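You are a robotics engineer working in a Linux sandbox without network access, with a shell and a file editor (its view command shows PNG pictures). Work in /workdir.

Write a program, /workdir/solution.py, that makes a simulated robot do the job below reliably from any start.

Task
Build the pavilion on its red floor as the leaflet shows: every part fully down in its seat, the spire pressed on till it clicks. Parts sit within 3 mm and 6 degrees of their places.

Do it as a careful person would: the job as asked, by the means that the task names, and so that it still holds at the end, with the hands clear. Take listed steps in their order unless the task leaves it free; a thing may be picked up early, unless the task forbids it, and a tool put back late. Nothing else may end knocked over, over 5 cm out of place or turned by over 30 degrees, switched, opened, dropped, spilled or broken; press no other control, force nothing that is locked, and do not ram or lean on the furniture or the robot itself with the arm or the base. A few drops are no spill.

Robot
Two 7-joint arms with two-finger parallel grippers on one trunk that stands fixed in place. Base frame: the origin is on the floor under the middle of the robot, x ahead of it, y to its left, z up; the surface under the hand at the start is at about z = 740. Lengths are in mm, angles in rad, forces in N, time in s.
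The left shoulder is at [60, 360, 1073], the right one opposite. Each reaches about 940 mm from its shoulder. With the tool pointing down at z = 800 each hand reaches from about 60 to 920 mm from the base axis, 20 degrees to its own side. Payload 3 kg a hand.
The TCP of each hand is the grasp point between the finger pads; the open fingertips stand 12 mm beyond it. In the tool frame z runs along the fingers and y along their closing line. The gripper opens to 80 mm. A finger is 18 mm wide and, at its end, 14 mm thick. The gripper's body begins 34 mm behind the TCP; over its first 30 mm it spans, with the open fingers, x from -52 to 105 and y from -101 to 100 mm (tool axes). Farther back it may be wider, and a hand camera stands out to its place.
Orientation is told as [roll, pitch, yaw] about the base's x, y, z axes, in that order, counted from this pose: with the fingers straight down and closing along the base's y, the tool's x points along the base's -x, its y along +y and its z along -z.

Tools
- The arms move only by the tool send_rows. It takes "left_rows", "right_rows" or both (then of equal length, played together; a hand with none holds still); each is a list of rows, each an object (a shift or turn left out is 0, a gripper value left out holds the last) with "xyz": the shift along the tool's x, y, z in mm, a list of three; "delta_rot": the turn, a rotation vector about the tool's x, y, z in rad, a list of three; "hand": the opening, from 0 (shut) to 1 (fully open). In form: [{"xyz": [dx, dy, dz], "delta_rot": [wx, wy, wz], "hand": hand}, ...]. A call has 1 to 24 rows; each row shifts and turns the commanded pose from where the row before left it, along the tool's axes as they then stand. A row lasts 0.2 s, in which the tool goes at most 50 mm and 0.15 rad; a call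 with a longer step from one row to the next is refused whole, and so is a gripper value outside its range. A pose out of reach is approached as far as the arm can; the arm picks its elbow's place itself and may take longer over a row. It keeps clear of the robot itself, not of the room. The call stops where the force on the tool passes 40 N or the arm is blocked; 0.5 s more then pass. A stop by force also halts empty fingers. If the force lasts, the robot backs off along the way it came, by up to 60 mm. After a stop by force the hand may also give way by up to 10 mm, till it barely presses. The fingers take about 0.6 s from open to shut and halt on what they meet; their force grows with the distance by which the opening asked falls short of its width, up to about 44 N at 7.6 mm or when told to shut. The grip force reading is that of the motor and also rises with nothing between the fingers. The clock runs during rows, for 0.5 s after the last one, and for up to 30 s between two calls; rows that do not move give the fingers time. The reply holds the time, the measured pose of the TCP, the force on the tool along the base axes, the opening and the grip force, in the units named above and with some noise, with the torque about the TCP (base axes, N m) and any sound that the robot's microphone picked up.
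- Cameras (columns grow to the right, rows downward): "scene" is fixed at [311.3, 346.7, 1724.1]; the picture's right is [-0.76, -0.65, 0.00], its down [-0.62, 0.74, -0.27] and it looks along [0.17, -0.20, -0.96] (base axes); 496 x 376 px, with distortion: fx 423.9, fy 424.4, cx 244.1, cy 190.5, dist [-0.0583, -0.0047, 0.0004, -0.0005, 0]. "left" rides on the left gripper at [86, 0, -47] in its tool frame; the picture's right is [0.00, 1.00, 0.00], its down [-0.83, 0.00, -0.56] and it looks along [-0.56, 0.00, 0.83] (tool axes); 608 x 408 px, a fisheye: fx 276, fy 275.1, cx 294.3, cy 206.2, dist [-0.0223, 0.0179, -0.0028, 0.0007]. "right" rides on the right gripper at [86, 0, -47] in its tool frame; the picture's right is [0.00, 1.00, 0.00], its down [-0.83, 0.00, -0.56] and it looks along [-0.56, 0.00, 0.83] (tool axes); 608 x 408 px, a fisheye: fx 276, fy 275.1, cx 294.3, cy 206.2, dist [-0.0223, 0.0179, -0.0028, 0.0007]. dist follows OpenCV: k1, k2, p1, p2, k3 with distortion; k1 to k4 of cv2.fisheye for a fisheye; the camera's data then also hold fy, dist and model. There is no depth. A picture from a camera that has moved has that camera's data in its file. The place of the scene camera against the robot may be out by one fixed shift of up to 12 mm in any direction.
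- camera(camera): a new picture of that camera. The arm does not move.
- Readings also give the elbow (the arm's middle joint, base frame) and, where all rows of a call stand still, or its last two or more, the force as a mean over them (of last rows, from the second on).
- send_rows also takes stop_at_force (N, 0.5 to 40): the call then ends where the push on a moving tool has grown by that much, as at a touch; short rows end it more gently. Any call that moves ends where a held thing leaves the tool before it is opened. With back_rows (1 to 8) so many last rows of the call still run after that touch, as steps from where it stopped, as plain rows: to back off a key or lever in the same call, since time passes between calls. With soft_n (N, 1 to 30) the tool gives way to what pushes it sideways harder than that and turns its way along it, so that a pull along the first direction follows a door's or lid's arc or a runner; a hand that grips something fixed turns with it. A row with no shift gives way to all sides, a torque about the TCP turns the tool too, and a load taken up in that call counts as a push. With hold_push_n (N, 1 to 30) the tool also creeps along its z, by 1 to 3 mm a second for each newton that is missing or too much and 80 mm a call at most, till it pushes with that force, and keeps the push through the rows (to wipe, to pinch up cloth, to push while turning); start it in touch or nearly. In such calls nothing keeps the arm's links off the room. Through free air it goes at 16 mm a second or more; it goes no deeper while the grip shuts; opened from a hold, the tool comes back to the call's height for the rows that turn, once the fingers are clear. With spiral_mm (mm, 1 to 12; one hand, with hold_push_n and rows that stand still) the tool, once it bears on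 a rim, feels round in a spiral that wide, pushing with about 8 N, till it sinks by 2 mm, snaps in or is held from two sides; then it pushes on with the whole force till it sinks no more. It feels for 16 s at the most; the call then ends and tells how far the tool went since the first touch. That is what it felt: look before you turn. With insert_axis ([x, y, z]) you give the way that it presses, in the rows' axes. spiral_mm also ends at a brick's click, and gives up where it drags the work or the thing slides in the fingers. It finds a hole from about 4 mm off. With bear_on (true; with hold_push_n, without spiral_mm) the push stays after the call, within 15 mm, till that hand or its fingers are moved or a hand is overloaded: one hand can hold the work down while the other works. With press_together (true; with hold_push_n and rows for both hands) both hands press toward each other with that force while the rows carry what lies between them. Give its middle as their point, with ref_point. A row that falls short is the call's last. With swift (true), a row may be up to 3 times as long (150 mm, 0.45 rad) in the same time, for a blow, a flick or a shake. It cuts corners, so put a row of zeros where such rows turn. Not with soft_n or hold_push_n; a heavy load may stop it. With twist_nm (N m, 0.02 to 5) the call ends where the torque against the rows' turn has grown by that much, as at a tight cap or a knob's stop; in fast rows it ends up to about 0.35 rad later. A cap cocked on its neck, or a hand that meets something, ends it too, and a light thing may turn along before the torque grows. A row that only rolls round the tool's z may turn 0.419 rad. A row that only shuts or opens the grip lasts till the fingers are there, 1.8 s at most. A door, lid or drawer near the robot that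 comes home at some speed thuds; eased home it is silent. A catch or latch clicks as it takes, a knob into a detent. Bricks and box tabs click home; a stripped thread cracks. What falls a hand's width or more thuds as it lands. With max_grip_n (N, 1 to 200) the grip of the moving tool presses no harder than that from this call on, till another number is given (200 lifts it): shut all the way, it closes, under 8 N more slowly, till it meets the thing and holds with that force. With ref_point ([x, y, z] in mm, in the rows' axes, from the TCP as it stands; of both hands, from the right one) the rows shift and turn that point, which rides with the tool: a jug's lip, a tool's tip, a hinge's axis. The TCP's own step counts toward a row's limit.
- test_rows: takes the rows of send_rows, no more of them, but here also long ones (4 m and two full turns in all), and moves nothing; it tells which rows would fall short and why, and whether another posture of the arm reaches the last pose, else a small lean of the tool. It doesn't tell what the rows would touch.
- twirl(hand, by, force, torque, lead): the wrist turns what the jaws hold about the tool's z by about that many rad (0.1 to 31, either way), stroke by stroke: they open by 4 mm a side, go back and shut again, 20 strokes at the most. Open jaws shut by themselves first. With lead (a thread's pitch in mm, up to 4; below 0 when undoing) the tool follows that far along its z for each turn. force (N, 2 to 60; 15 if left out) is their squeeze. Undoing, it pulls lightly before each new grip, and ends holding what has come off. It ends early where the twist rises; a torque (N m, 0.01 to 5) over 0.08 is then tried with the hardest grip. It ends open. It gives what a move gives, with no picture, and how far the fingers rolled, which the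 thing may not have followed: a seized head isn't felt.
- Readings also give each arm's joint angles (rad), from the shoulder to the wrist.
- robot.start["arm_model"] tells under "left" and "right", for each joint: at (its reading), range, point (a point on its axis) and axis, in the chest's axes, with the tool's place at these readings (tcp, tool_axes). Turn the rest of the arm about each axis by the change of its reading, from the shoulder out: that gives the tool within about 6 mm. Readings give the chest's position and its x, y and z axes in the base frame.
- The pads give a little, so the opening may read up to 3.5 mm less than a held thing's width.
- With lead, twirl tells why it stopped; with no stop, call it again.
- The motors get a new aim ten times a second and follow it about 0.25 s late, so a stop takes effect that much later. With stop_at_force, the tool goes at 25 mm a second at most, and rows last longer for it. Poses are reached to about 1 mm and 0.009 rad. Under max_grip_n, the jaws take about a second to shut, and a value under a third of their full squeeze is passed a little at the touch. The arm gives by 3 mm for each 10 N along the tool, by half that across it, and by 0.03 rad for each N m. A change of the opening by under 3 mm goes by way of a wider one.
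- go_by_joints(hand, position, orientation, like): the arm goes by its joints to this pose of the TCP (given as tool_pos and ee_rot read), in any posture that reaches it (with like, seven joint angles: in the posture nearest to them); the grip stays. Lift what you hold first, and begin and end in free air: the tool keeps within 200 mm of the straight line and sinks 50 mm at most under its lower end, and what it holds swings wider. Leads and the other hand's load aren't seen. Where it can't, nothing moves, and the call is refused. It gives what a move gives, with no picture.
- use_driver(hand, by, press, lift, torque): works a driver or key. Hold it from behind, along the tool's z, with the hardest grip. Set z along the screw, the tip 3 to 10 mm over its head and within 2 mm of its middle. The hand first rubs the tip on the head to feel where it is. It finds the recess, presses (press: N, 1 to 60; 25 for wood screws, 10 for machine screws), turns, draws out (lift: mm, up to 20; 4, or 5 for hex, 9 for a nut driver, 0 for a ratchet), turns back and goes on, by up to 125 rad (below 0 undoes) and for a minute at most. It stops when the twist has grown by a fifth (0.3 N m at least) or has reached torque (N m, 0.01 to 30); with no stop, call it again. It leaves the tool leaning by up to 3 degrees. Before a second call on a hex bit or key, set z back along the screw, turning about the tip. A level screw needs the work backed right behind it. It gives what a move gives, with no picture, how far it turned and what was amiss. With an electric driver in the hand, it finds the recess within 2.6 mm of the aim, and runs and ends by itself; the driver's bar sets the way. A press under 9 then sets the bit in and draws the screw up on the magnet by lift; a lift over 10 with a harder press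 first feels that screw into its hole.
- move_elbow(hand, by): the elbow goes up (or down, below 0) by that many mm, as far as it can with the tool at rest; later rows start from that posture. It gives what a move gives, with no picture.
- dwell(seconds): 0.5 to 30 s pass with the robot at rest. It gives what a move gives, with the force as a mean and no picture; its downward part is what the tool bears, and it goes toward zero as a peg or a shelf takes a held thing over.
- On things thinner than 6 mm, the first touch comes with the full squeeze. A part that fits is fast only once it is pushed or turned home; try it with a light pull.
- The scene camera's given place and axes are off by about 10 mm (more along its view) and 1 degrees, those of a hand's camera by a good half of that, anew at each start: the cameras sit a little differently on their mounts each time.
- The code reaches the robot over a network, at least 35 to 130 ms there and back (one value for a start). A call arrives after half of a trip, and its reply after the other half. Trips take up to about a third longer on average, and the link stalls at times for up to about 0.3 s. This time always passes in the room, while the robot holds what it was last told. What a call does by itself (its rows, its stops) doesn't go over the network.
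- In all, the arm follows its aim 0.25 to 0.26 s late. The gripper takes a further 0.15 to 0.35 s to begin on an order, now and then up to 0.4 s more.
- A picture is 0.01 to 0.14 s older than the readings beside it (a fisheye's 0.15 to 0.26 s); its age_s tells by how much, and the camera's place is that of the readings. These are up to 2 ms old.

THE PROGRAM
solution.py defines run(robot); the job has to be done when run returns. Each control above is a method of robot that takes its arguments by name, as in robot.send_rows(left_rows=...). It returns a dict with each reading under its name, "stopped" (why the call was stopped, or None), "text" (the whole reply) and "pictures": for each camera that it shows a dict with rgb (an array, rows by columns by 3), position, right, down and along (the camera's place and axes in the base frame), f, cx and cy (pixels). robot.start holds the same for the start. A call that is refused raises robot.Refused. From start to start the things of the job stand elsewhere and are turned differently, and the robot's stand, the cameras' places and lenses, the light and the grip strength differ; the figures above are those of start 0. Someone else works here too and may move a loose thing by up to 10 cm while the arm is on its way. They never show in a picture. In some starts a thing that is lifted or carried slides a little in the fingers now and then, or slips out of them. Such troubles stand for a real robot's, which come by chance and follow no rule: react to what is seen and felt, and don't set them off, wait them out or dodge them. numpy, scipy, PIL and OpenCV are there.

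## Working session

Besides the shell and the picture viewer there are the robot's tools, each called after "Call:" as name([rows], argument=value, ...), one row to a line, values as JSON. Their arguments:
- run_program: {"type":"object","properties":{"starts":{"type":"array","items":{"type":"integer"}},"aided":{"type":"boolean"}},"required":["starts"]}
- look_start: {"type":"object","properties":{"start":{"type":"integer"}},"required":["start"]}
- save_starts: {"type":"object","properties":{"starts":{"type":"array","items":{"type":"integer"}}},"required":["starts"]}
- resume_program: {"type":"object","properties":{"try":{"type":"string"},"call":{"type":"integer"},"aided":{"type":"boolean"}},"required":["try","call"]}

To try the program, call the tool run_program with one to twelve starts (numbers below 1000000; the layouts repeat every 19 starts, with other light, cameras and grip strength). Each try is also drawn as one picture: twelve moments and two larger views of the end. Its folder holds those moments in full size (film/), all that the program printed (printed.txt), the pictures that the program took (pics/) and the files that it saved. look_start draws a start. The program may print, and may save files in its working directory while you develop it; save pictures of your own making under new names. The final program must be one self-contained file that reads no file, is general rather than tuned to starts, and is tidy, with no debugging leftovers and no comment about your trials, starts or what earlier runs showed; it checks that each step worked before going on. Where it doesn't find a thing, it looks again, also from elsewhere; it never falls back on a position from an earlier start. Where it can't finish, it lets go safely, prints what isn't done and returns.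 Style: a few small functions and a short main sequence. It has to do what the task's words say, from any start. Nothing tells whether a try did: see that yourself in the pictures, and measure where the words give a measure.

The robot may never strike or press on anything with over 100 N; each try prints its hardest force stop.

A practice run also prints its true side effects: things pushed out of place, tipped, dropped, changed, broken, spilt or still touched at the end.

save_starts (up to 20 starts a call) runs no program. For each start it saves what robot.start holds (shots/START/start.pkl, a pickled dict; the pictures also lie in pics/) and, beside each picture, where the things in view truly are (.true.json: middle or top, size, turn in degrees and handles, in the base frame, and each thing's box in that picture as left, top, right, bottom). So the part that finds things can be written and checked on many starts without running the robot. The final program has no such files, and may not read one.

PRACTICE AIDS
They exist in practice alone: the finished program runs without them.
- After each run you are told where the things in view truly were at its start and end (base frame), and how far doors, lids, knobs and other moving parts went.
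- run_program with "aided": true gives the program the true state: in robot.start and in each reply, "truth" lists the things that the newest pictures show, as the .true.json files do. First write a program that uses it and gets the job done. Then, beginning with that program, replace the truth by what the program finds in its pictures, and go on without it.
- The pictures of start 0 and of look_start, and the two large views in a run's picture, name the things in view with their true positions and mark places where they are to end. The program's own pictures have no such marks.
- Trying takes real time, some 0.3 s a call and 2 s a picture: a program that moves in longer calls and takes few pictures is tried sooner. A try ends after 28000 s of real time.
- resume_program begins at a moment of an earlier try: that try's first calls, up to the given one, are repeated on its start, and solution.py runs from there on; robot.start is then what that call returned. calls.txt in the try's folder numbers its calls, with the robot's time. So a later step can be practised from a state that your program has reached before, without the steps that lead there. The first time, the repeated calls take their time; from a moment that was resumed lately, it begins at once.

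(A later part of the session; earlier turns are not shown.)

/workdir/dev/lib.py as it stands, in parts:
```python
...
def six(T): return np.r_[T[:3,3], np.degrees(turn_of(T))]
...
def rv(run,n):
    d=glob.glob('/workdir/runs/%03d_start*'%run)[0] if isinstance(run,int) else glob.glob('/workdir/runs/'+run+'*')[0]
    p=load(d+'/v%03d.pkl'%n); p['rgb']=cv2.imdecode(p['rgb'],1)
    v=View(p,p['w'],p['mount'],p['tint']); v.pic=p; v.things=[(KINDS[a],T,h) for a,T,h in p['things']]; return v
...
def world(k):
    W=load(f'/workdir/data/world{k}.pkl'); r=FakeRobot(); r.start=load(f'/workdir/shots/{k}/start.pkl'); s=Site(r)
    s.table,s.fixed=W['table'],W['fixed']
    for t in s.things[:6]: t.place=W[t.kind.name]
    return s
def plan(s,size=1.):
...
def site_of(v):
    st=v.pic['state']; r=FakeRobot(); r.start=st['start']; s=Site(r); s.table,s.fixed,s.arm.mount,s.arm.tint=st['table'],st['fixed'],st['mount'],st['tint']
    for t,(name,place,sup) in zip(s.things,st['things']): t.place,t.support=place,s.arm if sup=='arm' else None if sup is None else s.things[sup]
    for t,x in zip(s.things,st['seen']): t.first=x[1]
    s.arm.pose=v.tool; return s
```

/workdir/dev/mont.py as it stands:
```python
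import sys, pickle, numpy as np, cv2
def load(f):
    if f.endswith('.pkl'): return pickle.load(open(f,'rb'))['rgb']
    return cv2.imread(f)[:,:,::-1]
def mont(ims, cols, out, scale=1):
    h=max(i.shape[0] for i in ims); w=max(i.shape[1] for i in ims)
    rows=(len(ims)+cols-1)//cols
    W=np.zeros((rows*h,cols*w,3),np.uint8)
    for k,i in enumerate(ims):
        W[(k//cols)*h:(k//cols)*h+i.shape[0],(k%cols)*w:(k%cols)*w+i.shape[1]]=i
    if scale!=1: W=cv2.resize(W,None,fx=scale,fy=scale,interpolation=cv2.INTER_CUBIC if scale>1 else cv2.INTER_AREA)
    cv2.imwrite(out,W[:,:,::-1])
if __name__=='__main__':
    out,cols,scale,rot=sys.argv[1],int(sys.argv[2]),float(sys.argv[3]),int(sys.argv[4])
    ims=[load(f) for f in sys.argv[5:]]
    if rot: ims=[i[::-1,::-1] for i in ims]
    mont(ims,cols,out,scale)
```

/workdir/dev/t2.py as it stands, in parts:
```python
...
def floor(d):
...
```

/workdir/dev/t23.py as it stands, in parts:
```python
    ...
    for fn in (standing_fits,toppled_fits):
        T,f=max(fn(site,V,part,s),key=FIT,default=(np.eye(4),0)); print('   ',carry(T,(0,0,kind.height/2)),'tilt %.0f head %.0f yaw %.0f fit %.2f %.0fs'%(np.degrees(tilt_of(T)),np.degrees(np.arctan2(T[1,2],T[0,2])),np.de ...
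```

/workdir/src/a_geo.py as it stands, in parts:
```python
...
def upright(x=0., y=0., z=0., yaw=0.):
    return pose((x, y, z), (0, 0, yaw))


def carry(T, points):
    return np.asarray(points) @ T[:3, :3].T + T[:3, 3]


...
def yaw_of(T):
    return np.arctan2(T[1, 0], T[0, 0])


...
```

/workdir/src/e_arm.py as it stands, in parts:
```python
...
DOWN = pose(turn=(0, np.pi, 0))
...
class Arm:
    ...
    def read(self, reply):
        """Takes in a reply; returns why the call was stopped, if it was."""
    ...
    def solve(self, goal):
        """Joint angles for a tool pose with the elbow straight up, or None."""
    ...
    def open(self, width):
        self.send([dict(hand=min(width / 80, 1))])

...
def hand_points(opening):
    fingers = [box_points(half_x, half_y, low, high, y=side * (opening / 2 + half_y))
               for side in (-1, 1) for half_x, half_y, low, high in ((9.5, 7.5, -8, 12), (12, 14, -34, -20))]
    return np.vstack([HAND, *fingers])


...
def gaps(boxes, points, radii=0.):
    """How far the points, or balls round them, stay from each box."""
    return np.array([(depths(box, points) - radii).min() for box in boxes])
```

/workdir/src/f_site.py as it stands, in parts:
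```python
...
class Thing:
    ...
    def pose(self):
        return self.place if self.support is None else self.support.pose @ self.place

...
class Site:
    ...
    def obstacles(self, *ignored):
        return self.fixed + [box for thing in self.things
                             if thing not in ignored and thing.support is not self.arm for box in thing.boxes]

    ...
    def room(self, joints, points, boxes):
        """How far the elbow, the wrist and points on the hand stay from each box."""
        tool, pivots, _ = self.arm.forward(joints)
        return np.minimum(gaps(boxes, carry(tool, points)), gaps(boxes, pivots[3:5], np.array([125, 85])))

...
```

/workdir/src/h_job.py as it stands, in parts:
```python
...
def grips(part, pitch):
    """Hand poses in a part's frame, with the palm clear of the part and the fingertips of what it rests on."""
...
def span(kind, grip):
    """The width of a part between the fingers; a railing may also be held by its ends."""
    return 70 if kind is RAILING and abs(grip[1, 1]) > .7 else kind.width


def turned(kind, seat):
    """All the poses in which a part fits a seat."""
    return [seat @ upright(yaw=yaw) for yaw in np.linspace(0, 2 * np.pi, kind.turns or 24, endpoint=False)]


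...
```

```bash
cd /workdir && cat src/h_job.py
```

```text
# ---------------------------------------------------------------- handling a part

PITCHES = np.arange(-2, 10) / 5
SQUEEZE, TOUCH = 18, 3
NUDGES = ((0, 0), (0, 0), (.9, 0), (-.9, 0), (0, .8), (0, -.8), (1.8, 0), (-1.8, 0))


def grips(part, pitch):
    """Hand poses in a part's frame, with the palm clear of the part and the fingertips of what it rests on."""
    points, bottom, result = part.points, part.bottom, []
    for yaw in part.kind.grip_yaws:
        hand = part.pose @ hand_pose(0, 0, part.kind.grip_height, np.radians(yaw), pitch)
        hand = raised(hand, max(bottom + 3 - carry(hand, [(-9, 0, 12), (9, 0, 12)])[:, 2].min(), 0))
        back = min(carry(inv(hand), points)[:, 2].min() + 32, 0)
        if back > -5:
            result.append(inv(part.pose) @ hand @ pose((0, 0, back)))
    return result


def span(kind, grip):
    """The width of a part between the fingers; a railing may also be held by its ends."""
    return 70 if kind is RAILING and abs(grip[1, 1]) > .7 else kind.width


def turned(kind, seat):
    """All the poses in which a part fits a seat."""
    return [seat @ upright(yaw=yaw) for yaw in np.linspace(0, 2 * np.pi, kind.turns or 24, endpoint=False)]


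def choose_grip(site, part, goals):
    """The grip that leaves most room both where the part is and at one of its goals, and its effort."""
    def effort(hand, opening):
        key = opening, *(hand[:3, 1:] * (20, 20, .5)).round().flat
        if key not in known:
            known[key] = site.effort(hand, min(opening, 80), boxes)
        return known[key]

    kind, boxes, known, best = part.kind, site.obstacles(part), {}, (None, np.inf)
    for pitch in sorted(PITCHES, key=lambda p: abs(p - kind.grip_pitch)):
        for grip in grips(part, pitch):
            width = span(kind, grip)
            total = 3 * abs(pitch - kind.grip_pitch) + 2 * (width > kind.width)
            total += sum(abs(grip - other)[:3, :3].max() < .3 for other in part.tried)
            if total < best[1]:
                total += effort(part.pose @ grip, width + 20)
            if total < best[1]:
                best = min(best, (grip, total + min(effort(T @ grip, width + 8) for T in goals)), key=itemgetter(1))
    return best


def holds(arm, part):
    return part.support is arm and part.width - 9 < arm.opening < part.width + 3


def grasp(site, part, goals):
    """Comes down on a part, watching that it stays where it is, and closes on it."""
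    arm, name = site.arm, part.kind.name
    grip, effort = choose_grip(site, part, goals)
    if effort >= BLOCKED:
        raise Trouble(f"the hand has no room for the {name}")
    part.tried, part.width = part.tried + (grip,), span(part.kind, grip)
    above = part.points[:, 2].max() + 22 - (part.pose @ grip)[2, 3]
    arm.open(part.width + 20)
    site.travel(raised(part.pose @ grip, above + 40))
    for height, step in ((above, 10), (0, 4), (0, 1)):
        if not site.spot(arm.look(), part):
            raise Trouble(f"the {name} is not where it was")
        if arm.move(raised(part.pose @ grip, height), step, stop_at_force=TOUCH):
            raise Trouble(f"the hand met something on its way down to the {name}")
    arm.close(SQUEEZE)
    if not part.width - 9 < arm.opening < part.width + 3 or not site.spot(arm.look(), part):
        raise Trouble(f"the grip on the {name} failed")


def check_hold(site, view, part):
    """Checks that the part is still held, and follows it where it has slid or turned between the pads."""
    if not holds(site.arm, part):
        raise Trouble(f"the {part.kind.name} slipped out of the fingers")
    shape, T, about = part.kind.shape, part.pose, (view.tool, site.hiders(part))
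    _, unmoved = refine([view], shape, T, (.12, .5, .12, .004, .001, .01), *about)
    guesses = [raised(T, -slide) for slide in (0, 3, 6, 10, -3)] + [
        search([view], shape, T, spread, *about)[0] for spread in ((4, 0, 5, 0, .08, 0), (10, 0, 15, 0, .35, 0))]
    T, moved = max((refine([view], shape, guess, (2, .5, 2, .004, .05, .01), *about) for guess in guesses), key=FIT)
    if moved < SURE:
        raise Trouble(f"the {part.kind.name} does not show in the hand")
    if moved > unmoved + .1:
        part.put(T, site.arm)


def pick(site, part, goals):
    arm = site.arm
    grasp(site, part, goals)
    part.home, arm.clicked = part.pose, False
    part.put(part.pose, arm)
    arm.move(raised(arm.aim, 20), 5)
    arm.move(raised(arm.aim, 40), 15)
    check_hold(site, arm.look(), part)


def bring(site, part, goals, height):
    """Carries the held part to a height over the goal at which the hand has most room. Returns its index."""
    arm, boxes = site.arm, site.obstacles()
    hands = [goal @ inv(part.place) for goal in goals]
    efforts = [site.effort(hand, min(part.width + 8, 80), boxes) + abs(hand - arm.pose)[:3, :3].max() / 50
               for hand in hands]
    if min(efforts, default=BLOCKED) >= BLOCKED:
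        raise Trouble(f"the hand has no room to put the {part.kind.name} down")
    site.travel(raised(hands[np.argmin(efforts)], height))
    return np.argmin(efforts)


def misfit(part, goal):
    """How far a part is from a pose: sideways, upward and by its turn."""
    change = inv(goal) @ part.pose
    return np.linalg.norm(change[:2, 3]), change[2, 3], np.linalg.norm(turn_of(change)[:3 if part.kind.turns else 2])


def line_up(site, part, support, seat, height, nudge=(0, 0)):
    """Looks at the held part and its support, and brings the part to a height over its seat."""
    arm = site.arm
    view = arm.look()
    check_hold(site, view, part)
    if not site.spot(view, support) and part.kind is not ROOF:
        raise Trouble(f"the {support.kind.name} is not where it was")
    goal = raised(support.pose @ seat, height)
    hand = goal @ inv(part.place) if misfit(part, goal)[2] > .015 else arm.aim
    shift = goal[:3, 3] - (hand @ part.place)[:3, 3] + np.r_[unit(hand[:2, :2].T).T @ nudge, 0]
    if arm.move(pose(shift) @ hand, 8, stop_at_force=2 * TOUCH):
        raise Trouble(f"the {part.kind.name} met something over its seat")


def insert(site, part, support, seat):
    """Feels for the opening of the seat and lowers the held part to its bottom. Returns its place there."""
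    arm, kind = site.arm, part.kind
    seat = turned(kind, seat)[bring(site, part, turned(kind, support.pose @ seat), kind.depth + 50)]
    for gap in (15, 4):
        line_up(site, part, support, seat, kind.depth + gap)
    for nudge in NUDGES:
        line_up(site, part, support, seat, kind.depth + 3, nudge)
        over = arm.aim
        stopped = arm.move(raised(over, -5.5), 6, stop_at_force=4 * TOUCH)
        if not stopped and arm.force[2] < TOUCH:
            touched = arm.move(raised(over, -kind.depth - 8), 1.5, stop_at_force=TOUCH + 1)
            if touched and misfit(part, support.pose @ seat)[1] < 3:
                return seat
        arm.move(over, 6)
    raise Trouble(f"the {kind.name} does not go into its seat")


def press_home(arm):
    """Presses harder and harder till a click has been heard."""
    for force in (8, 14, 22):
        arm.move(raised(arm.aim, -9), .7, stop_at_force=force)
        if arm.clicked:
            return
    raise Trouble("the spire does not click")


def release(site, part):
    """Opens the fingers and lifts them clear of the part."""
    arm = site.arm
    arm.open(part.width + 8)
    arm.move(raised(arm.aim, part.pose[2, 3] + part.kind.height + 40 - arm.pose[2, 3]), 12)


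def free_places(site, part):
    """Upright poses on the clearest patches of the table between the places where things stood."""
    others = site.obstacles(part)[1:]
    middles = {tuple((a.first[:2, 3] + b.first[:2, 3]) / 2) for a, b in product(site.things[:6], repeat=2)}
    clear = sorted((gaps(others, np.array([(*xy, site.table + 10)])).min(), xy) for xy in middles)
    return [upright(*xy, site.table, yaw) for gap, xy in clear[-5:] if gap > 1.5 * part.kind.boxes[0][1] + 10
            for yaw in np.arange(12) * np.pi / 6]


def set_down(site, part):
    """Stands the held part on a free patch of the table."""
    arm, places = site.arm, free_places(site, part)
    place = places[bring(site, part, places, 40)]
    check_hold(site, arm.look(), part)
    arm.move(raised(place, 8) @ inv(part.place), 8, stop_at_force=2 * TOUCH)
    arm.move(raised(arm.aim, -20), 1.5, stop_at_force=TOUCH)
    part.home = upright(*part.pose[:2, 3], site.table, yaw_of(place))
    part.put(part.home, None)
    release(site, part)


def sits(part, support, seat):
    errors = [misfit(part, support.pose @ T) for T in turned(part.kind, seat)]
    return any(aside < 2.8 and abs(up) < 2 and turn < .1 for aside, up, turn in errors)


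def install(site, part, support, seat):
    """Takes a part from wherever it is to its seat, and checks that it sits there."""
    arm = site.arm
    if part.support is not arm:
        if part.toppled and choose_grip(site, part, free_places(site, part))[1] < BLOCKED:
            pick(site, part, free_places(site, part))
            set_down(site, part)
        pick(site, part, turned(part.kind, support.pose @ seat))
    seat = insert(site, part, support, seat)
    if part.kind is SPIRE:
        press_home(arm)
    part.place, part.support = seat, support
    release(site, part)
    if not site.spot(arm.look(), part) or not sits(part, support, seat):
        raise Trouble(f"the {part.kind.name} does not sit right")


# ---------------------------------------------------------------- making room

CRAMPED, MOST_SHIFT = 4, 37


def handle(site, base):
    """The low part in the floor or the block that is best to drag it by, if one can be gripped."""
    efforts = {part: choose_grip(site, part, [part.pose])[1] for part in site.on(base) if part.kind in (URN, RAILING)}
    return min((part for part in efforts if efforts[part] < BLOCKED), key=efforts.get, default=None)


def plan_room(site, jobs):
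    """Small shifts of the floor and the block that leave the hand room for the jobs."""
    def strain(shifts):
        for base, place, shift in zip(bases, places, shifts):
            base.place = pose(shift) @ place
        if any(shift.any() and distance(base.pose, base.first) > MOST_SHIFT for base, shift in zip(bases, shifts)):
            return np.inf
        crowding = sum(1 + np.linalg.norm(shift) / 25 + np.exp(-site.clearance(base) / 3 + 1)
                       for base, shift in zip(bases, shifts) if shift.any())
        return crowding + sum(choose_grip(site, part, turned(part.kind, support.pose @ seat))[1]
                              for part, support, seat in jobs)

    bases = [base for base in (site.floor, site.block) if handle(site, base)]
    places, shifts = [base.place for base in bases], np.zeros((len(bases), 3))
    steps = [np.outer(which, (*step, 0)) for which in product((0, 1), repeat=len(bases)) if any(which)
             for step in ring(8, 10)]
    least = strain(shifts)
    while steps and least > CRAMPED:
        best, lesser = min(((s, strain(s)) for s in shifts + steps), key=itemgetter(1))
        if lesser >= least:
            break
        shifts, least = best, lesser
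    strain(0 * shifts)
    return [(base, shift) for base, shift in zip(bases, shifts) if shift.any()]


def drag(site, base, shift):
    """Slides the floor or the block over the table by a part that stands in it."""
    arm, part = site.arm, handle(site, base)
    if part:
        grasp(site, part, [pose(shift) @ part.pose])
        before, part.tried = arm.pose, ()
        arm.move(pose(shift) @ arm.aim, 3, stop_at_force=15)
        base.place = arm.pose @ inv(before) @ base.place
        release(site, part)


def make_room(site, jobs):
    for _ in range(3):
        shifts = plan_room(site, jobs)
        if not shifts:
            return
        for base, shift in shifts:
            drag(site, base, shift)
        site.survey(site.overview())


# ---------------------------------------------------------------- the job

ATTEMPTS = 6
STEPS = [(URN, FLOOR, [upright(z=13)]),
         (RAILING, FLOOR, [upright(x, 0, 13) for x in (-PITCH, PITCH)]),
         (PILLAR, FLOOR, [upright(x, y, 13) for x, y in CORNERS]),
         (ROOF, FLOOR, [upright(z=128)]),
         (DOME, ROOF, [upright(z=34.2)]),
         (SPIRE, DOME, [upright(z=50.6)])]


def prepare(site, idle):
    """Parks the other arm, calibrates the camera and finds everything. Returns the jobs in their order."""
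    idle.move(hand_pose(*idle.pose[:2, 3], 1100))
    idle.move(hand_pose(300, -480, 1100), 45)
    site.arm.move(hand_pose(site.arm.pose[0, 3], min(site.arm.pose[1, 3], 350), 1080))
    for poses in (SURVEY, SURVEY + SECOND_LOOK, SURVEY):
        try:
            views = [site.look_from(T) for T in poses]
            site.calibrate(views)
            for thing in site.survey(views):
                raise Trouble(f"the {thing.kind.name} is not in sight")
            break
        except Trouble as trouble:
            print("Trouble:", trouble)
    else:
        raise Trouble("the parts were not all found")
    for thing in site.things:
        thing.first = thing.home = thing.pose
    by_kind = sorted(site.things, key=lambda thing: thing.pose[1, 3])
    return [(part, support, seat) for kind, support_kind, seats in STEPS
            for support in by_kind if support.kind is support_kind
            for part, seat in zip((thing for thing in by_kind if thing.kind is kind), seats)]


def withdraw(site):
    """Lifts the hand out of the work, opening it first unless it holds a part."""
    arm = site.arm
    if not any(holds(arm, load) for load in site.on(arm)):
        for load in site.on(arm):
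            load.put(load.home, None)
        arm.open(arm.opening + 12)
    arm.move(raised(arm.aim, np.clip(site.table + 260 - arm.pose[2, 3], 30, 200)), 10, stop_at_force=20)


def recover(site, part, support, seat, regrip):
    """Finds out how things stand after a trouble."""
    withdraw(site)
    views = site.overview()
    site.survey(views, part)
    if holds(site.arm, part):
        return set_down(site, part) if regrip else None
    was_on, was_at = part.support, part.pose
    part.put(part.home, None)
    seek(site, part, views, [part.home, was_at, support.pose @ seat])
    if sits(part, support, seat):
        part.put(part.pose, support)
    elif distance(part.pose, was_at) < 5 and was_on is not support:
        part.put(part.pose, was_on)


def persist(site, jobs):
    """Does the first of the jobs, anew after each trouble."""
    part, support, seat = jobs[0]
    for attempt in range(ATTEMPTS):
        try:
            if attempt:
                recover(site, part, support, seat, regrip=attempt % 2 == 0)
            if part.support is support and (part.kind is not SPIRE or site.arm.clicked):
                return
            if part.kind is RAILING and not site.on(site.arm):
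                make_room(site, [job for job in jobs if job[0].kind is RAILING])
            return install(site, part, support, seat)
        except Trouble as trouble:
            print("Trouble:", trouble)
    raise Trouble(f"the {part.kind.name} and what follows it are not in place")


def give_up(site):
    """Leaves the hand empty and out of the work."""
    withdraw(site)
    for load in site.on(site.arm):
        try:
            set_down(site, load)
        except Trouble:
            site.arm.move(raised(site.arm.aim, site.table - load.bottom), 4, stop_at_force=TOUCH)
            load.put(load.pose, None)
            release(site, load)


def run(robot):
    site = Site(robot)
    try:
        jobs = prepare(site, Arm(robot, "right"))
        for done in range(len(jobs)):
            persist(site, jobs[done:])
        print("The pavilion is built.")
    except Trouble as trouble:
        print("Not done:", trouble)
        give_up(site)
```

```bash
cd /workdir && cat src/z_dev.py dev/build.sh dev/lib.py dev/resume.py dev/t20.py
```

```text
# ================================================================ dev logging
import pickle
np.set_printoptions(precision=1, suppress=True, linewidth=200)
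_S = dict(n=0, t=0, site=None)
def _six(T): return '[%.1f %.1f %.1f|%.1f %.1f %.1f]' % (*T[:3, 3], *np.degrees(turn_of(T)))
_L = []
def _log(*a): _L.append(' '.join(map(str, ('%4.0f' % _S['t'], *a))))
def _done():
    open('log.txt', 'w').write('\n'.join(_L) + '\n'); print('END', _S['t'], _S['calls'])
def _wrap(owner, name, after):
    old = owner[name] if isinstance(owner, dict) else getattr(owner, name)
    def new(*a, **k):
        r = old(*a, **k); after(r, *a, **k); return r
    if isinstance(owner, dict): owner[name] = new
    else: setattr(owner, name, new)
def _read(r, arm, reply):
    _S['t'] = reply['time_s']
    extra = [l for l in reply['text'].split('\n') if l and not l.startswith(('left', 'right', 'chest', 'time_s', 'stops so', 'stopped'))]
    if extra or r: _log('  REPLY', re.sub(r'.*?: ', '', str(r))[:34], extra, 'F', arm.force, 'w', arm.opening)
_wrap(Arm, 'read', _read)
_vinit = View.__init__
def _vnew(self, picture, opening, mount=np.eye(4), tint=(1, 1, 1)):
    _vinit(self, picture, opening, mount, tint); _S['n'] += 1; self.n = _S['n']
    ok, png = cv2.imencode('.png', picture['rgb'])
    s = _S['site']
    state = dict(call=_S['calls'], table=s.table, fixed=s.fixed, mount=s.arm.mount, tint=s.arm.tint, start=_S['start'],
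                 seen=[(t.width, t.first, t.home) for t in s.things], things=[(t.kind.name, t.place, 'arm' if t.support is s.arm else t.support and s.things.index(t.support)) for t in s.things])
    pickle.dump(dict(picture, rgb=png, w=float(opening), mount=mount, tint=tint, state=state, things=[(t.kind.name, t.pose, t.support is s.arm) for t in s.things]), open('v%03d.pkl' % self.n, 'wb'))
View.__init__ = _vnew
_wrap(Site, '__init__', lambda r, s, robot: _S.update(site=s))
_wrap(globals(), 'locate', lambda r, *a, **k: _S.update(last=r))
_spot = Site.spot
def _spot2(self, view, thing, *a, **k):
    T0 = thing.pose; r = _spot(self, view, thing, *a, **k); T, fit = _S['last']
    held = thing.support is self.arm
    F = self.arm.pose if held else pose(T0[:3, 3])
    d = np.r_[F[:3, :3].T @ (T[:3, 3] - T0[:3, 3]), np.degrees(F[:3, :3].T @ turn_of(T @ inv(T0)))]
    _log('  v%d' % view.n, 'held' if held else 'spot', thing.kind.name, '%.2f' % fit, 'd', d, '' if held else T[:3, 3])
    return r
Site.spot = _spot2
_wrap(Site, 'find', lambda r, s, v, t: _log('find', t.kind.name, r, _six(t.pose)))
_wrap(globals(), 'fit_mount', lambda r, v, s: _log('mount', len(v), '%.2f' % r[1], _six(r[0]), _six(v[0].mount)))
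_grasp = grasp
def grasp(site, p, goals):
    r, e = choose_grip(site, p, goals)
    if r is not None: _log('GRIP', p.kind.name, '%.1f' % e, 'at', p.pose[:3, 3], 'tilt %.0f' % np.degrees(tilt_of(p.pose)), 'h', r[:3, 3], 'yaw,pitch', np.degrees(Rotation.from_matrix((p.pose @ r @ DOWN)[:3, :3]).as_euler('xyz'))[::-1])
    _grasp(site, p, goals)
_wrap(globals(), 'seek', lambda r, s, p, *a: _log('SEEK', p.kind.name, p.pose[:3, 3], 'tilt %.0f' % np.degrees(tilt_of(p.pose))))
_wrap(globals(), 'colour_spots', lambda r, *a: _log('  spots', [x.round().tolist() for x in r]))
for _n in ('standing_fits', 'toppled_fits'): _wrap(globals(), _n, lambda r, s, v, p, spot, _n=_n: _log('  ', _n, [x.n for x in v], *[('%.2f' % f, _six(T)) for T, f in sorted(r, key=FIT)[-1:]]))
_wrap(globals(), 'set_down', lambda r, s, p: _log('SET DOWN', p.pose[:3, 3]))
_wrap(globals(), 'plan_room', lambda r, s, j: _log('ROOM', [(b.kind.name, x) for b, x in r]))
_wrap(globals(), 'misfit', lambda r, p, g: p.support is _S['site'].arm and _log('  misfit %.2f %.1f %.3f' % r, (p.pose[:2, 3] - g[:2, 3]) @ _S['site'].arm.pose[:2, :2]))
_wrap(Arm, 'close', lambda r, a, f: _log('  closed', a.opening, a.force))
_wrap(Arm, 'swing', lambda r, a, g: _log('  swing', g[:3, 3], 'err %.1f' % distance(a.pose, g)))
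_wrap(Trouble, '__init__', lambda r, s, *a: _log('TROUBLE', *a))
_check = check_hold
def check_hold(site, view, part):
    P = part.place; _check(site, view, part); r = part.place
    _log('  v%d held' % view.n, part.kind.name, *(('SLID', r[:3, 3] - P[:3, 3], np.degrees(turn_of(r @ inv(P)))) if r is not P else ()))
def _moved(r, arm, goal, step=30, **k):
    if k.get('stop_at_force') == 12: _log('  PROBE', 'F', arm.force, (arm.pose[:3, 3] - goal[:3, 3]) @ arm.pose[:3, :3])
_wrap(Arm, 'move', _moved)


class _Proxy:
    def __init__(s, robot):
        s._r, s.start, s.Refused = robot, robot.start, robot.Refused
    def __getattr__(s, name):
        def call(**k):
            _S['calls'] += 1
            return getattr(s._r, name)(**k)
        return call
_run, _S['calls'] = run, 0
def run(robot):
    _S['start'] = {k: v for k, v in robot.start.items() if k != 'pictures'}
    try: _run(_Proxy(robot))
    finally: _done()
def _jobs(site):
    by = sorted(site.things, key=lambda t: t.first[1, 3])
    return [(p, s, q) for k, sk, seats in STEPS for s in by if s.kind is sk for p, q in zip((t for t in by if t.kind is k), seats)]
def _restore(robot, state):
    robot = _Proxy(robot); robot.start = _S['start'] = state['start']; _S['calls'] = state['call']
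    s = Site(robot); s.table, s.fixed, s.arm.mount, s.arm.tint = state['table'], state['fixed'], state['mount'], state['tint']
    for t, (name, place, support) in zip(s.things, state['things']):
        t.place, t.support = place, s.arm if support == 'arm' else None if support is None else s.things[support]
    for t, (width, first, home) in zip(s.things, state['seen']): t.width, t.first, t.home = width or 0, first, home if isinstance(home, np.ndarray) else t.pose
    s.arm.send([{}]); s.arm.aim = s.arm.pose
    return s
#!/bin/bash
cd /workdir; if [ "$1" = final ]; then cat src/[a-y]*_*.py > solution.py; else cat src/[a-z]*_*.py > solution.py; fi; python3 -c "import ast;ast.parse(open('/workdir/solution.py').read())"; wc -l solution.py
import glob, pickle, time, sys, os
exec(''.join(open(f).read() for f in sorted(glob.glob('/workdir/src/[a-y]*_*.py'))))
sys.path.insert(0,'/workdir/dev')
from mont import mont
np.set_printoptions(precision=2, suppress=True, linewidth=190)
def load(f): return pickle.load(open(f,'rb'))
def calpose(c): return pose(c[:3], np.radians(c[3:]))
CAL0 = calpose([3.905,3.785,14.582,0.071,0.589,0.084]); CAL0R = calpose([0.395,-2.135,10.495,0.27,0.709,-0.379])
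def view(f, mount=np.eye(4), tint=(1,1,1)):
    p=load(f); v=View(p,p['w'],mount,tint); v.pic=p; return v
def six(T): return np.r_[T[:3,3], np.degrees(turn_of(T))]
def draw(v, items, s=3, crop=True, size=None, hiders=()):
    im=v.pic['rgb'] if hasattr(v,'pic') else (v.rgb.clip(0,1)*255).astype(np.uint8)
    P=[v.project(carry(T,outline(v,sh,T,hiders)[0])) for sh,T in items]
    A=np.vstack(P)
    H,W=im.shape[:2]
    if crop and len(A): lo=np.maximum(A.min(0)-15,0).astype(int); hi=np.minimum(A.max(0)+15,[W,H]).astype(int)
    else: lo=np.zeros(2,int); hi=np.array([W,H])
    if size: s=size/(hi-lo).max()
    im=cv2.resize(im[lo[1]:hi[1],lo[0]:hi[0]],None,fx=s,fy=s,interpolation=cv2.INTER_CUBIC)
    for k,p in enumerate(P):
        for u in (p-lo+.5)*s-.5: cv2.circle(im,tuple(np.round(u).astype(int)),1,[(0,255,0),(0,255,255),(255,0,255),(60,60,255)][k%4],-1)
    return np.ascontiguousarray(im[::-1,::-1])
KINDS={k.name:k for k in (FLOOR,BLOCK,URN,RAILING,PILLAR,ROOF,DOME,SPIRE)}
def rv(run,n):
    d=glob.glob('/workdir/runs/%03d_start*'%run)[0] if isinstance(run,int) else glob.glob('/workdir/runs/'+run+'*')[0]
    p=load(d+'/v%03d.pkl'%n); p['rgb']=cv2.imdecode(p['rgb'],1)
    v=View(p,p['w'],p['mount'],p['tint']); v.pic=p; v.things=[(KINDS[a],T,h) for a,T,h in p['things']]; return v
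def hid(v,i): return [(k.shape,T) for j,(k,T,h) in enumerate(v.things) if j!=i]
def show(ims,cols=2,out='/tmp/v/a.png'):
    H=max(i.shape[0] for i in ims); W=max(i.shape[1] for i in ims)
    ims=[np.pad(i,((0,H-i.shape[0]+3),(0,W-i.shape[1]+3),(0,0))) for i in ims]; ims+=[ims[0]*0]*(-len(ims)%cols)
    cv2.imwrite(out,np.vstack([np.hstack(ims[i:i+cols]) for i in range(0,len(ims),cols)])[...,::-1])
def overlay(v,idx,poses=None,size=700,focus=None,pad=15):
    im=v.pic['rgb']; poses=poses or {}
    P=[v.project(carry(poses.get(i,v.things[i][1]),outline(v,v.things[i][0].shape,poses.get(i,v.things[i][1]),hid(v,i))[0])) for i in idx]
    A=np.vstack(P if focus is None else [P[focus]]); H,W=im.shape[:2]
    if len(A)==0: A=np.array([[0,0],[W,H]])
    lo=np.maximum(A.min(0)-pad,0).astype(int); hi=np.minimum(A.max(0)+pad,[W,H]).astype(int); s=size/(hi-lo).max()
    im=cv2.resize(im[lo[1]:hi[1],lo[0]:hi[0]],None,fx=s,fy=s,interpolation=cv2.INTER_CUBIC)
    for k,p in enumerate(P):
        for u in (p-lo+.5)*s-.5: cv2.circle(im,tuple(np.round(u).astype(int)),1,[(0,255,0),(0,255,255),(255,0,255),(60,60,255)][k%4],-1)
    return np.ascontiguousarray(im[::-1,::-1])
class FakeRobot: pass
def world(k):
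    W=load(f'/workdir/data/world{k}.pkl'); r=FakeRobot(); r.start=load(f'/workdir/shots/{k}/start.pkl'); s=Site(r)
    s.table,s.fixed=W['table'],W['fixed']
    for t in s.things[:6]: t.place=W[t.kind.name]
    return s
def plan(s,size=1.):
    im=np.full((int(520*size),int(800*size),3),255,np.uint8)
    def px(p): return (int((680-p[1])*size*.8),int((1000-p[0])*size*.8))
    def poly(P,c,t=1): cv2.polylines(im,[cv2.convexHull(np.array([px(p) for p in P]))],True,c,t)
    for T,h in s.fixed[1:]:
        P=carry(T,np.array(list(product(*[(-a,a) for a in h])))); poly(P,(150,150,150))
    for t in s.things:
        for T,h in t.boxes[:1]: poly(carry(T,np.array(list(product(*[(-a,a) for a in h])))),dict(floor=(220,0,0),roof=(220,0,220),dome=(200,200,0),railing=(200,200,0),urn=(0,160,160),spire=(120,60,0)).get(t.kind.name,(0,0,0)),2)
    return im,poly
def resid(v,i,T,size=480,pad=25):
    k=v.things[i][0]; pts,nrm,col,sz=outline(v,k.shape,T,hid(v,i)); px=v.project(carry(T,pts)); off,st=nearest_edges(v,px,nrm,col,4)
    im=v.pic['rgb']; H,W=im.shape[:2]; lo=np.maximum(px.min(0)-pad,0).astype(int); hi=np.minimum(px.max(0)+pad,[W,H]).astype(int); s=size/(hi-lo).max()
    im=cv2.resize(im[lo[1]:hi[1],lo[0]:hi[0]],None,fx=s,fy=s,interpolation=cv2.INTER_CUBIC); im=(255*(im/255.)**.7).astype(np.uint8)
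    for p,n,o,w in zip(px,nrm,off,st):
        a=tuple(np.round((p-lo+.5)*s-.5).astype(int)); b=tuple(np.round((p+n*o-lo+.5)*s-.5).astype(int))
        if w>.25: cv2.line(im,a,b,(255,0,255),1)
        cv2.circle(im,a,1,(0,255,0) if w>.25 else (0,0,255),-1)
    return np.ascontiguousarray(im[::-1,::-1])
def site_of(v):
    st=v.pic['state']; r=FakeRobot(); r.start=st['start']; s=Site(r); s.table,s.fixed,s.arm.mount,s.arm.tint=st['table'],st['fixed'],st['mount'],st['tint']
    for t,(name,place,sup) in zip(s.things,st['things']): t.place,t.support=place,s.arm if sup=='arm' else None if sup is None else s.things[sup]
    for t,x in zip(s.things,st['seen']): t.first=x[1]
    s.arm.pose=v.tool; return s
import sys,glob,pickle,base64,zlib
run,n,snip=sys.argv[1:4]
d=glob.glob('/workdir/runs/'+run+'*')[0]
st=pickle.load(open(d+'/v%03d.pkl'%int(n),'rb'))['state']
src=''.join(open(f).read() for f in sorted(glob.glob('/workdir/src/[a-z]*_*.py')))
src+='\nimport base64,zlib\n_STATE=%r\n'%base64.b64encode(zlib.compress(pickle.dumps(st)))
src+='def run(robot):\n    try: _go(robot)\n    except Trouble: pass\n    finally: _done()\ndef _go(robot):\n    site=_restore(robot,pickle.loads(zlib.decompress(base64.b64decode(_STATE)))); arm=site.arm; T=site.things\n'+''.join('    '+l for l in open(snip))
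open('/workdir/solution.py','w').write(src); print(d.split('/')[-1],'call',st['call'])
exec(open('/workdir/dev/lib.py').read())
for k in sys.argv[1:]:
    s=world(int(k)) if k.isdigit() else site_of(rv(k.split(':')[0],int(k.split(':')[1]))); out=[]; t0=time.time()
    for t in s.things:
        if t.first is None: t.first=t.pose
    for kind,sk,seats in STEPS:
        sup=next(t for t in s.things if t.kind is sk)
        parts=sorted((t for t in s.things if t.kind is kind),key=lambda t:t.pose[1,3]); jobs=[(p,sup,q) for p,q in zip(parts,seats)]
        for j,(p,sup,q) in enumerate(jobs):
            if p.support is sup: continue
            if kind is RAILING:
                for b,sh in plan_room(s,jobs[j:]):
                    b.place=pose(sh)@b.place; out.append('DRAG %s %s c%.0f'%(b.kind.name,sh[:2].round(),s.clearance(b)))
            g,e=choose_grip(s,p,turned(kind,sup.pose@q)); out.append('%s %s%.1f'%(kind.name[:2],'**'*int(e>50),e)+('@%.1f'%-np.arcsin((g@DOWN)[2,0]))*int(abs(g[2,0])>.01)+'W'*int(span(kind,g)>60))
            p.place,p.support=q,sup
    print(k,' '.join(out),'%.0fs'%(time.time()-t0),flush=True)
```

View /workdir/start0/pics/000_scene.png

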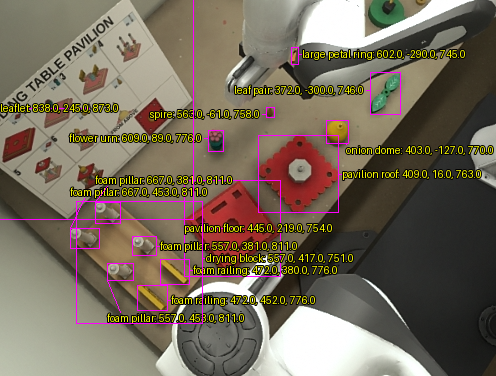

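```bash
cd /workdir && cat > dev/t24.py <<'EOF'
exec(open('/workdir/dev/lib.py').read())
s=world(int(sys.argv[1])) if sys.argv[1].isdigit() else site_of(rv(sys.argv[1].split(':')[0],int(sys.argv[1].split(':')[1])))
T=s.things
for t in T: print(t.kind.name, six(t.pose))
for F,h in s.fixed: print(six(F),h)
T[2].place,T[2].support=upright(z=13),s.floor
names=['table']+['fix%d'%i for i in range(1,len(s.fixed))]
def why(part,tool,op):
    boxes=s.obstacles(part); nm=names+[t.kind.name+str(i) for i,t in enumerate(T) if t is not part for b in t.boxes]
    g=gaps(boxes,carry(tool,hand_points(op))); q=s.arm.solve(tool)
    r=s.room(q,hand_points(op),boxes) if q is not None else g
    o=np.argsort(r)[:3]
    return ('NOIK ' if q is None else '')+' '.join('%s:%.1f'%(nm[i],r[i]) for i in o)
for i in (6,7):
    p=T[i]
    for pitch in (0,.2,.4,.6,-.2,-.4):
        for g in grips(p,pitch):
            if span(p.kind,g)>20: continue
            print(i,'pitch',pitch,'yaw %.0f'%np.degrees(yaw_of(p.pose@g@DOWN)),'| at',why(p,p.pose@g,30))
            if i==6:
              for x in (-52,52):
                for S in turned(p.kind,s.floor.pose@upright(x,0,13)): print('        seat',x,'yaw %.0f'%np.degrees(yaw_of(S@g@DOWN)),why(p,S@g,18))
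        if pitch==.2: break
im,poly=plan(s,1.2); cv2.imwrite('/tmp/v/a.png',im[...,::-1])
EOF
mkdir -p /tmp/v; python3 dev/t24.py 13
```

```text
floor [555.92 234.57 738.97   0.     0.   -72.46]
block [568.78 427.44 738.97  -0.    -0.   -91.08]
urn [346.4   51.14 738.97   0.     0.     0.  ]
roof [482.7  -61.01 738.97   0.     0.     7.9 ]
dome [391.35 161.85 738.97   0.     0.     0.  ]
spire [616.83 -34.01 738.97   0.     0.     0.  ]
railing [484.47 465.03 747.47  -0.    -0.   -91.08]
railing [483.12 393.05 747.47  -0.    -0.   -91.08]
pillar [569.46 463.44 747.47  -0.    -0.   -91.08]
pillar [568.1  391.45 747.47  -0.    -0.   -91.08]
pillar [679.44 461.37 747.47  -0.    -0.   -91.08]
pillar [678.08 389.38 747.47  -0.    -0.   -91.08]
[  0.     0.   235.97   0.     0.     0.  ] (2000, 2000, 500)
[ 526.   1049.    738.97    0.      0.     90.  ] (500, 2000, 2000)
[ 848.07 -521.    845.67    0.     26.93    0.  ] (40, 230, 165)
[875.07 229.   845.67   0.    26.93   0.  ] (40, 230, 165)
6 pitch 0 yaw -1 | at fix1:-19.6 pillar8:20.0 block1:20.5
        seat -52 yaw 18 urn2:3.0 urn2:10.0 pillar9:11.8
        seat -52 yaw -162 urn2:3.0 urn2:10.0 pillar9:11.8
        seat 52 yaw 18 urn2:3.0 urn2:10.0 floor0:19.0
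        seat 52 yaw -162 urn2:3.0 urn2:10.0 floor0:19.0
6 pitch 0 yaw 179 | at fix1:-19.6 pillar8:-5.0 pillar8:2.6
        seat -52 yaw -162 urn2:3.0 urn2:10.0 pillar9:11.8
        seat -52 yaw 18 urn2:3.0 urn2:10.0 pillar9:11.8
        seat 52 yaw -162 urn2:3.0 urn2:10.0 floor0:19.0
        seat 52 yaw 18 urn2:3.0 urn2:10.0 floor0:19.0
6 pitch 0.2 yaw -1 | at fix1:-19.4 pillar8:5.2 pillar8:12.5
        seat -52 yaw 18 pillar9:-0.0 urn2:3.0 pillar9:6.6
        seat -52 yaw -162 urn2:3.0 urn2:7.2 floor0:17.4
        seat 52 yaw 18 urn2:3.0 urn2:7.2 floor0:17.4
        seat 52 yaw -162 urn2:3.0 urn2:7.2 floor0:17.3
6 pitch 0.2 yaw 179 | at NOIK fix1:-20.0 pillar8:-5.3 pillar8:5.3
        seat -52 yaw -162 urn2:3.0 urn2:7.2 floor0:17.4
        seat -52 yaw 18 pillar9:-0.0 urn2:3.0 pillar9:6.6
        seat 52 yaw -162 urn2:3.0 urn2:7.2 floor0:17.3
        seat 52 yaw 18 urn2:3.0 urn2:7.2 floor0:17.4
7 pitch 0 yaw -1 | at pillar9:20.0 block1:20.5 railing6:25.0
7 pitch 0 yaw 179 | at pillar9:-5.0 pillar9:2.6 block1:20.5
7 pitch 0.2 yaw -1 | at pillar9:5.3 pillar9:12.6 block1:18.7
7 pitch 0.2 yaw 179 | at NOIK pillar9:-5.3 pillar9:5.3 block1:18.9
```

View /tmp/v/a.png

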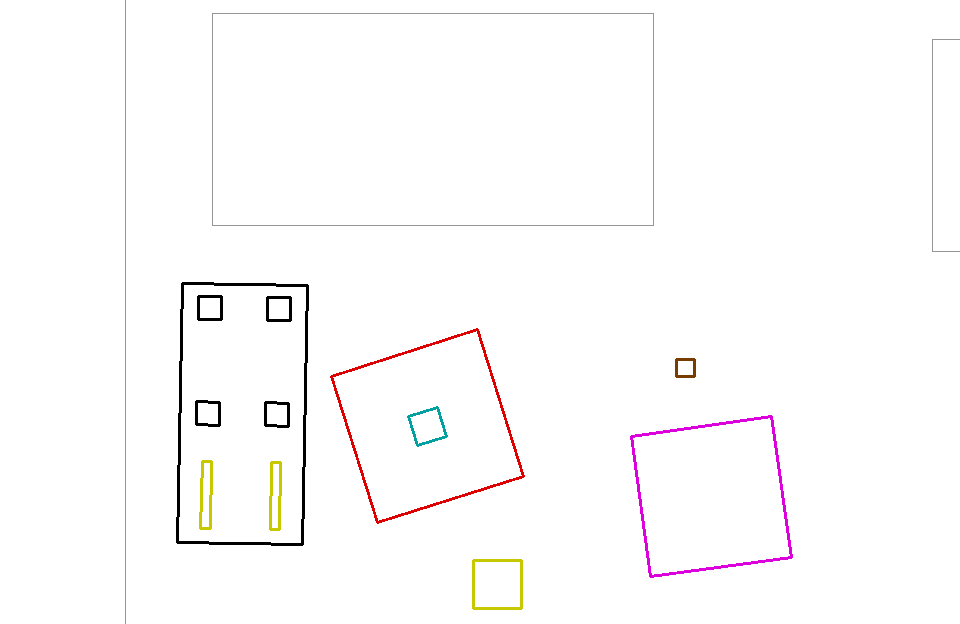

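```bash
cd /workdir && python3 dev/t24.py 021_start32:30 | head -32; grep -n "ROOM\|GRIP\|TROUBLE\|find floor\|find block" runs/021_start32/log.txt | head -40
```

```text
floor [556.07 223.97 739.45   0.03  -0.08 107.55]
block [572.2  408.74 739.86   0.13   0.08 -87.45]
urn [556.   222.45 752.45   0.07  -0.02   2.55]
roof [482.53 -60.9  739.42   0.     0.     7.93]
dome [391.31 162.2  739.42   0.     0.     0.02]
spire [616.86 -33.72 739.42   0.     0.    -0.  ]
railing [485.68 440.91 748.39   0.13   0.08 -87.45]
railing [488.58 367.61 748.22   0.13   0.08 -87.29]
pillar [570.6  444.69 748.45   0.13   0.08 -87.45]
pillar [573.8  372.76 748.28   0.13   0.08 -87.45]
pillar [680.49 449.57 748.52   0.13   0.08 -87.45]
pillar [683.69 377.64 748.35   0.13   0.08 -87.45]
[  0.     0.   236.42   0.     0.     0.  ] (2000, 2000, 500)
[ 523.   1049.    739.42    0.      0.     90.  ] (500, 2000, 2000)
[ 845.07 -515.    846.13    0.     26.93    0.  ] (40, 230, 165)
[877.55 217.99 846.13   0.34  26.93  -1.41] (40, 230, 165)
6 pitch 0 yaw 3 | at fix1:4.0 pillar8:20.0 block1:20.5
        seat -52 yaw -162 urn2:3.0 urn2:10.0 floor0:19.0
        seat -52 yaw 18 urn2:3.0 urn2:10.0 floor0:19.0
        seat 52 yaw -162 urn2:3.0 urn2:10.0 pillar9:15.7
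        seat 52 yaw 18 urn2:3.0 urn2:10.0 pillar9:15.7
6 pitch 0 yaw -177 | at pillar8:-5.0 pillar8:2.6 fix1:4.0
        seat -52 yaw 18 urn2:3.0 urn2:10.0 floor0:19.0
        seat -52 yaw -162 urn2:3.0 urn2:10.0 floor0:19.0
        seat 52 yaw 18 urn2:3.0 urn2:10.0 pillar9:15.7
        seat 52 yaw -162 urn2:3.0 urn2:10.0 pillar9:15.7
6 pitch 0.2 yaw 3 | at fix1:3.2 pillar8:5.2 pillar8:12.5
        seat -52 yaw -162 urn2:3.0 urn2:7.2 floor0:17.3
        seat -52 yaw 18 urn2:3.0 urn2:7.2 floor0:17.4
        seat 52 yaw -162 urn2:3.0 urn2:7.2 floor0:17.4
        seat 52 yaw 18 urn2:3.0 pillar9:5.5 urn2:7.2
6 pitch 0.2 yaw -177 | at NOIK pillar8:-5.3 fix1:4.5 pillar8:5.3
10:  39 find floor True [555.5 234.7 739.4|0.0 0.0 107.6]
11:  39 find block True [568.6 428.1 739.4|-0.0 -0.0 -91.1]
40:  39 GRIP urn at [346.2  51.  739.4] h 47 yaw,pitch [-75.  -0.]
87:  88 ROOM [('floor', array([ -0., -10.,   0.])), ('block', array([  7.1, -27.1,   0. ]))]
88:  88 GRIP urn at [555.1 235.  752.4] h 47 yaw,pitch [62.5 -0. ]
97: 131 GRIP railing at [483.  393.7 747.9] h 46 yaw,pitch [-1.1 -0. ]
110: 165 find floor True [556.1 224.0 739.5|0.0 -0.1 107.6]
111: 165 find block True [572.2 408.7 739.9|0.1 0.1 -87.5]
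115: 165 ROOM []
116: 165 TROUBLE the hand has no room for the railing
121: 191 find floor True [556.1 223.9 739.5|0.0 -0.1 107.5]
122: 191 find block True [572.0 408.9 739.9|0.1 0.1 -87.1]
126: 191 TROUBLE the hand has no room for the railing
131: 207 find floor True [556.2 223.9 739.5|0.0 -0.1 107.5]
132: 207 find block True [572.1 408.9 739.9|0.1 0.1 -87.2]
136: 207 TROUBLE the hand has no room for the railing
141: 224 find floor True [556.2 223.8 739.5|0.0 -0.1 107.5]
142: 224 find block True [572.0 408.8 739.9|0.1 0.1 -87.1]
146: 224 TROUBLE the hand has no room for the railing
151: 242 find floor True [556.2 224.0 739.5|0.0 -0.1 107.5]
152: 242 find block True [572.1 408.9 739.9|0.1 0.1 -87.2]
156: 242 TROUBLE the hand has no room for the railing
```

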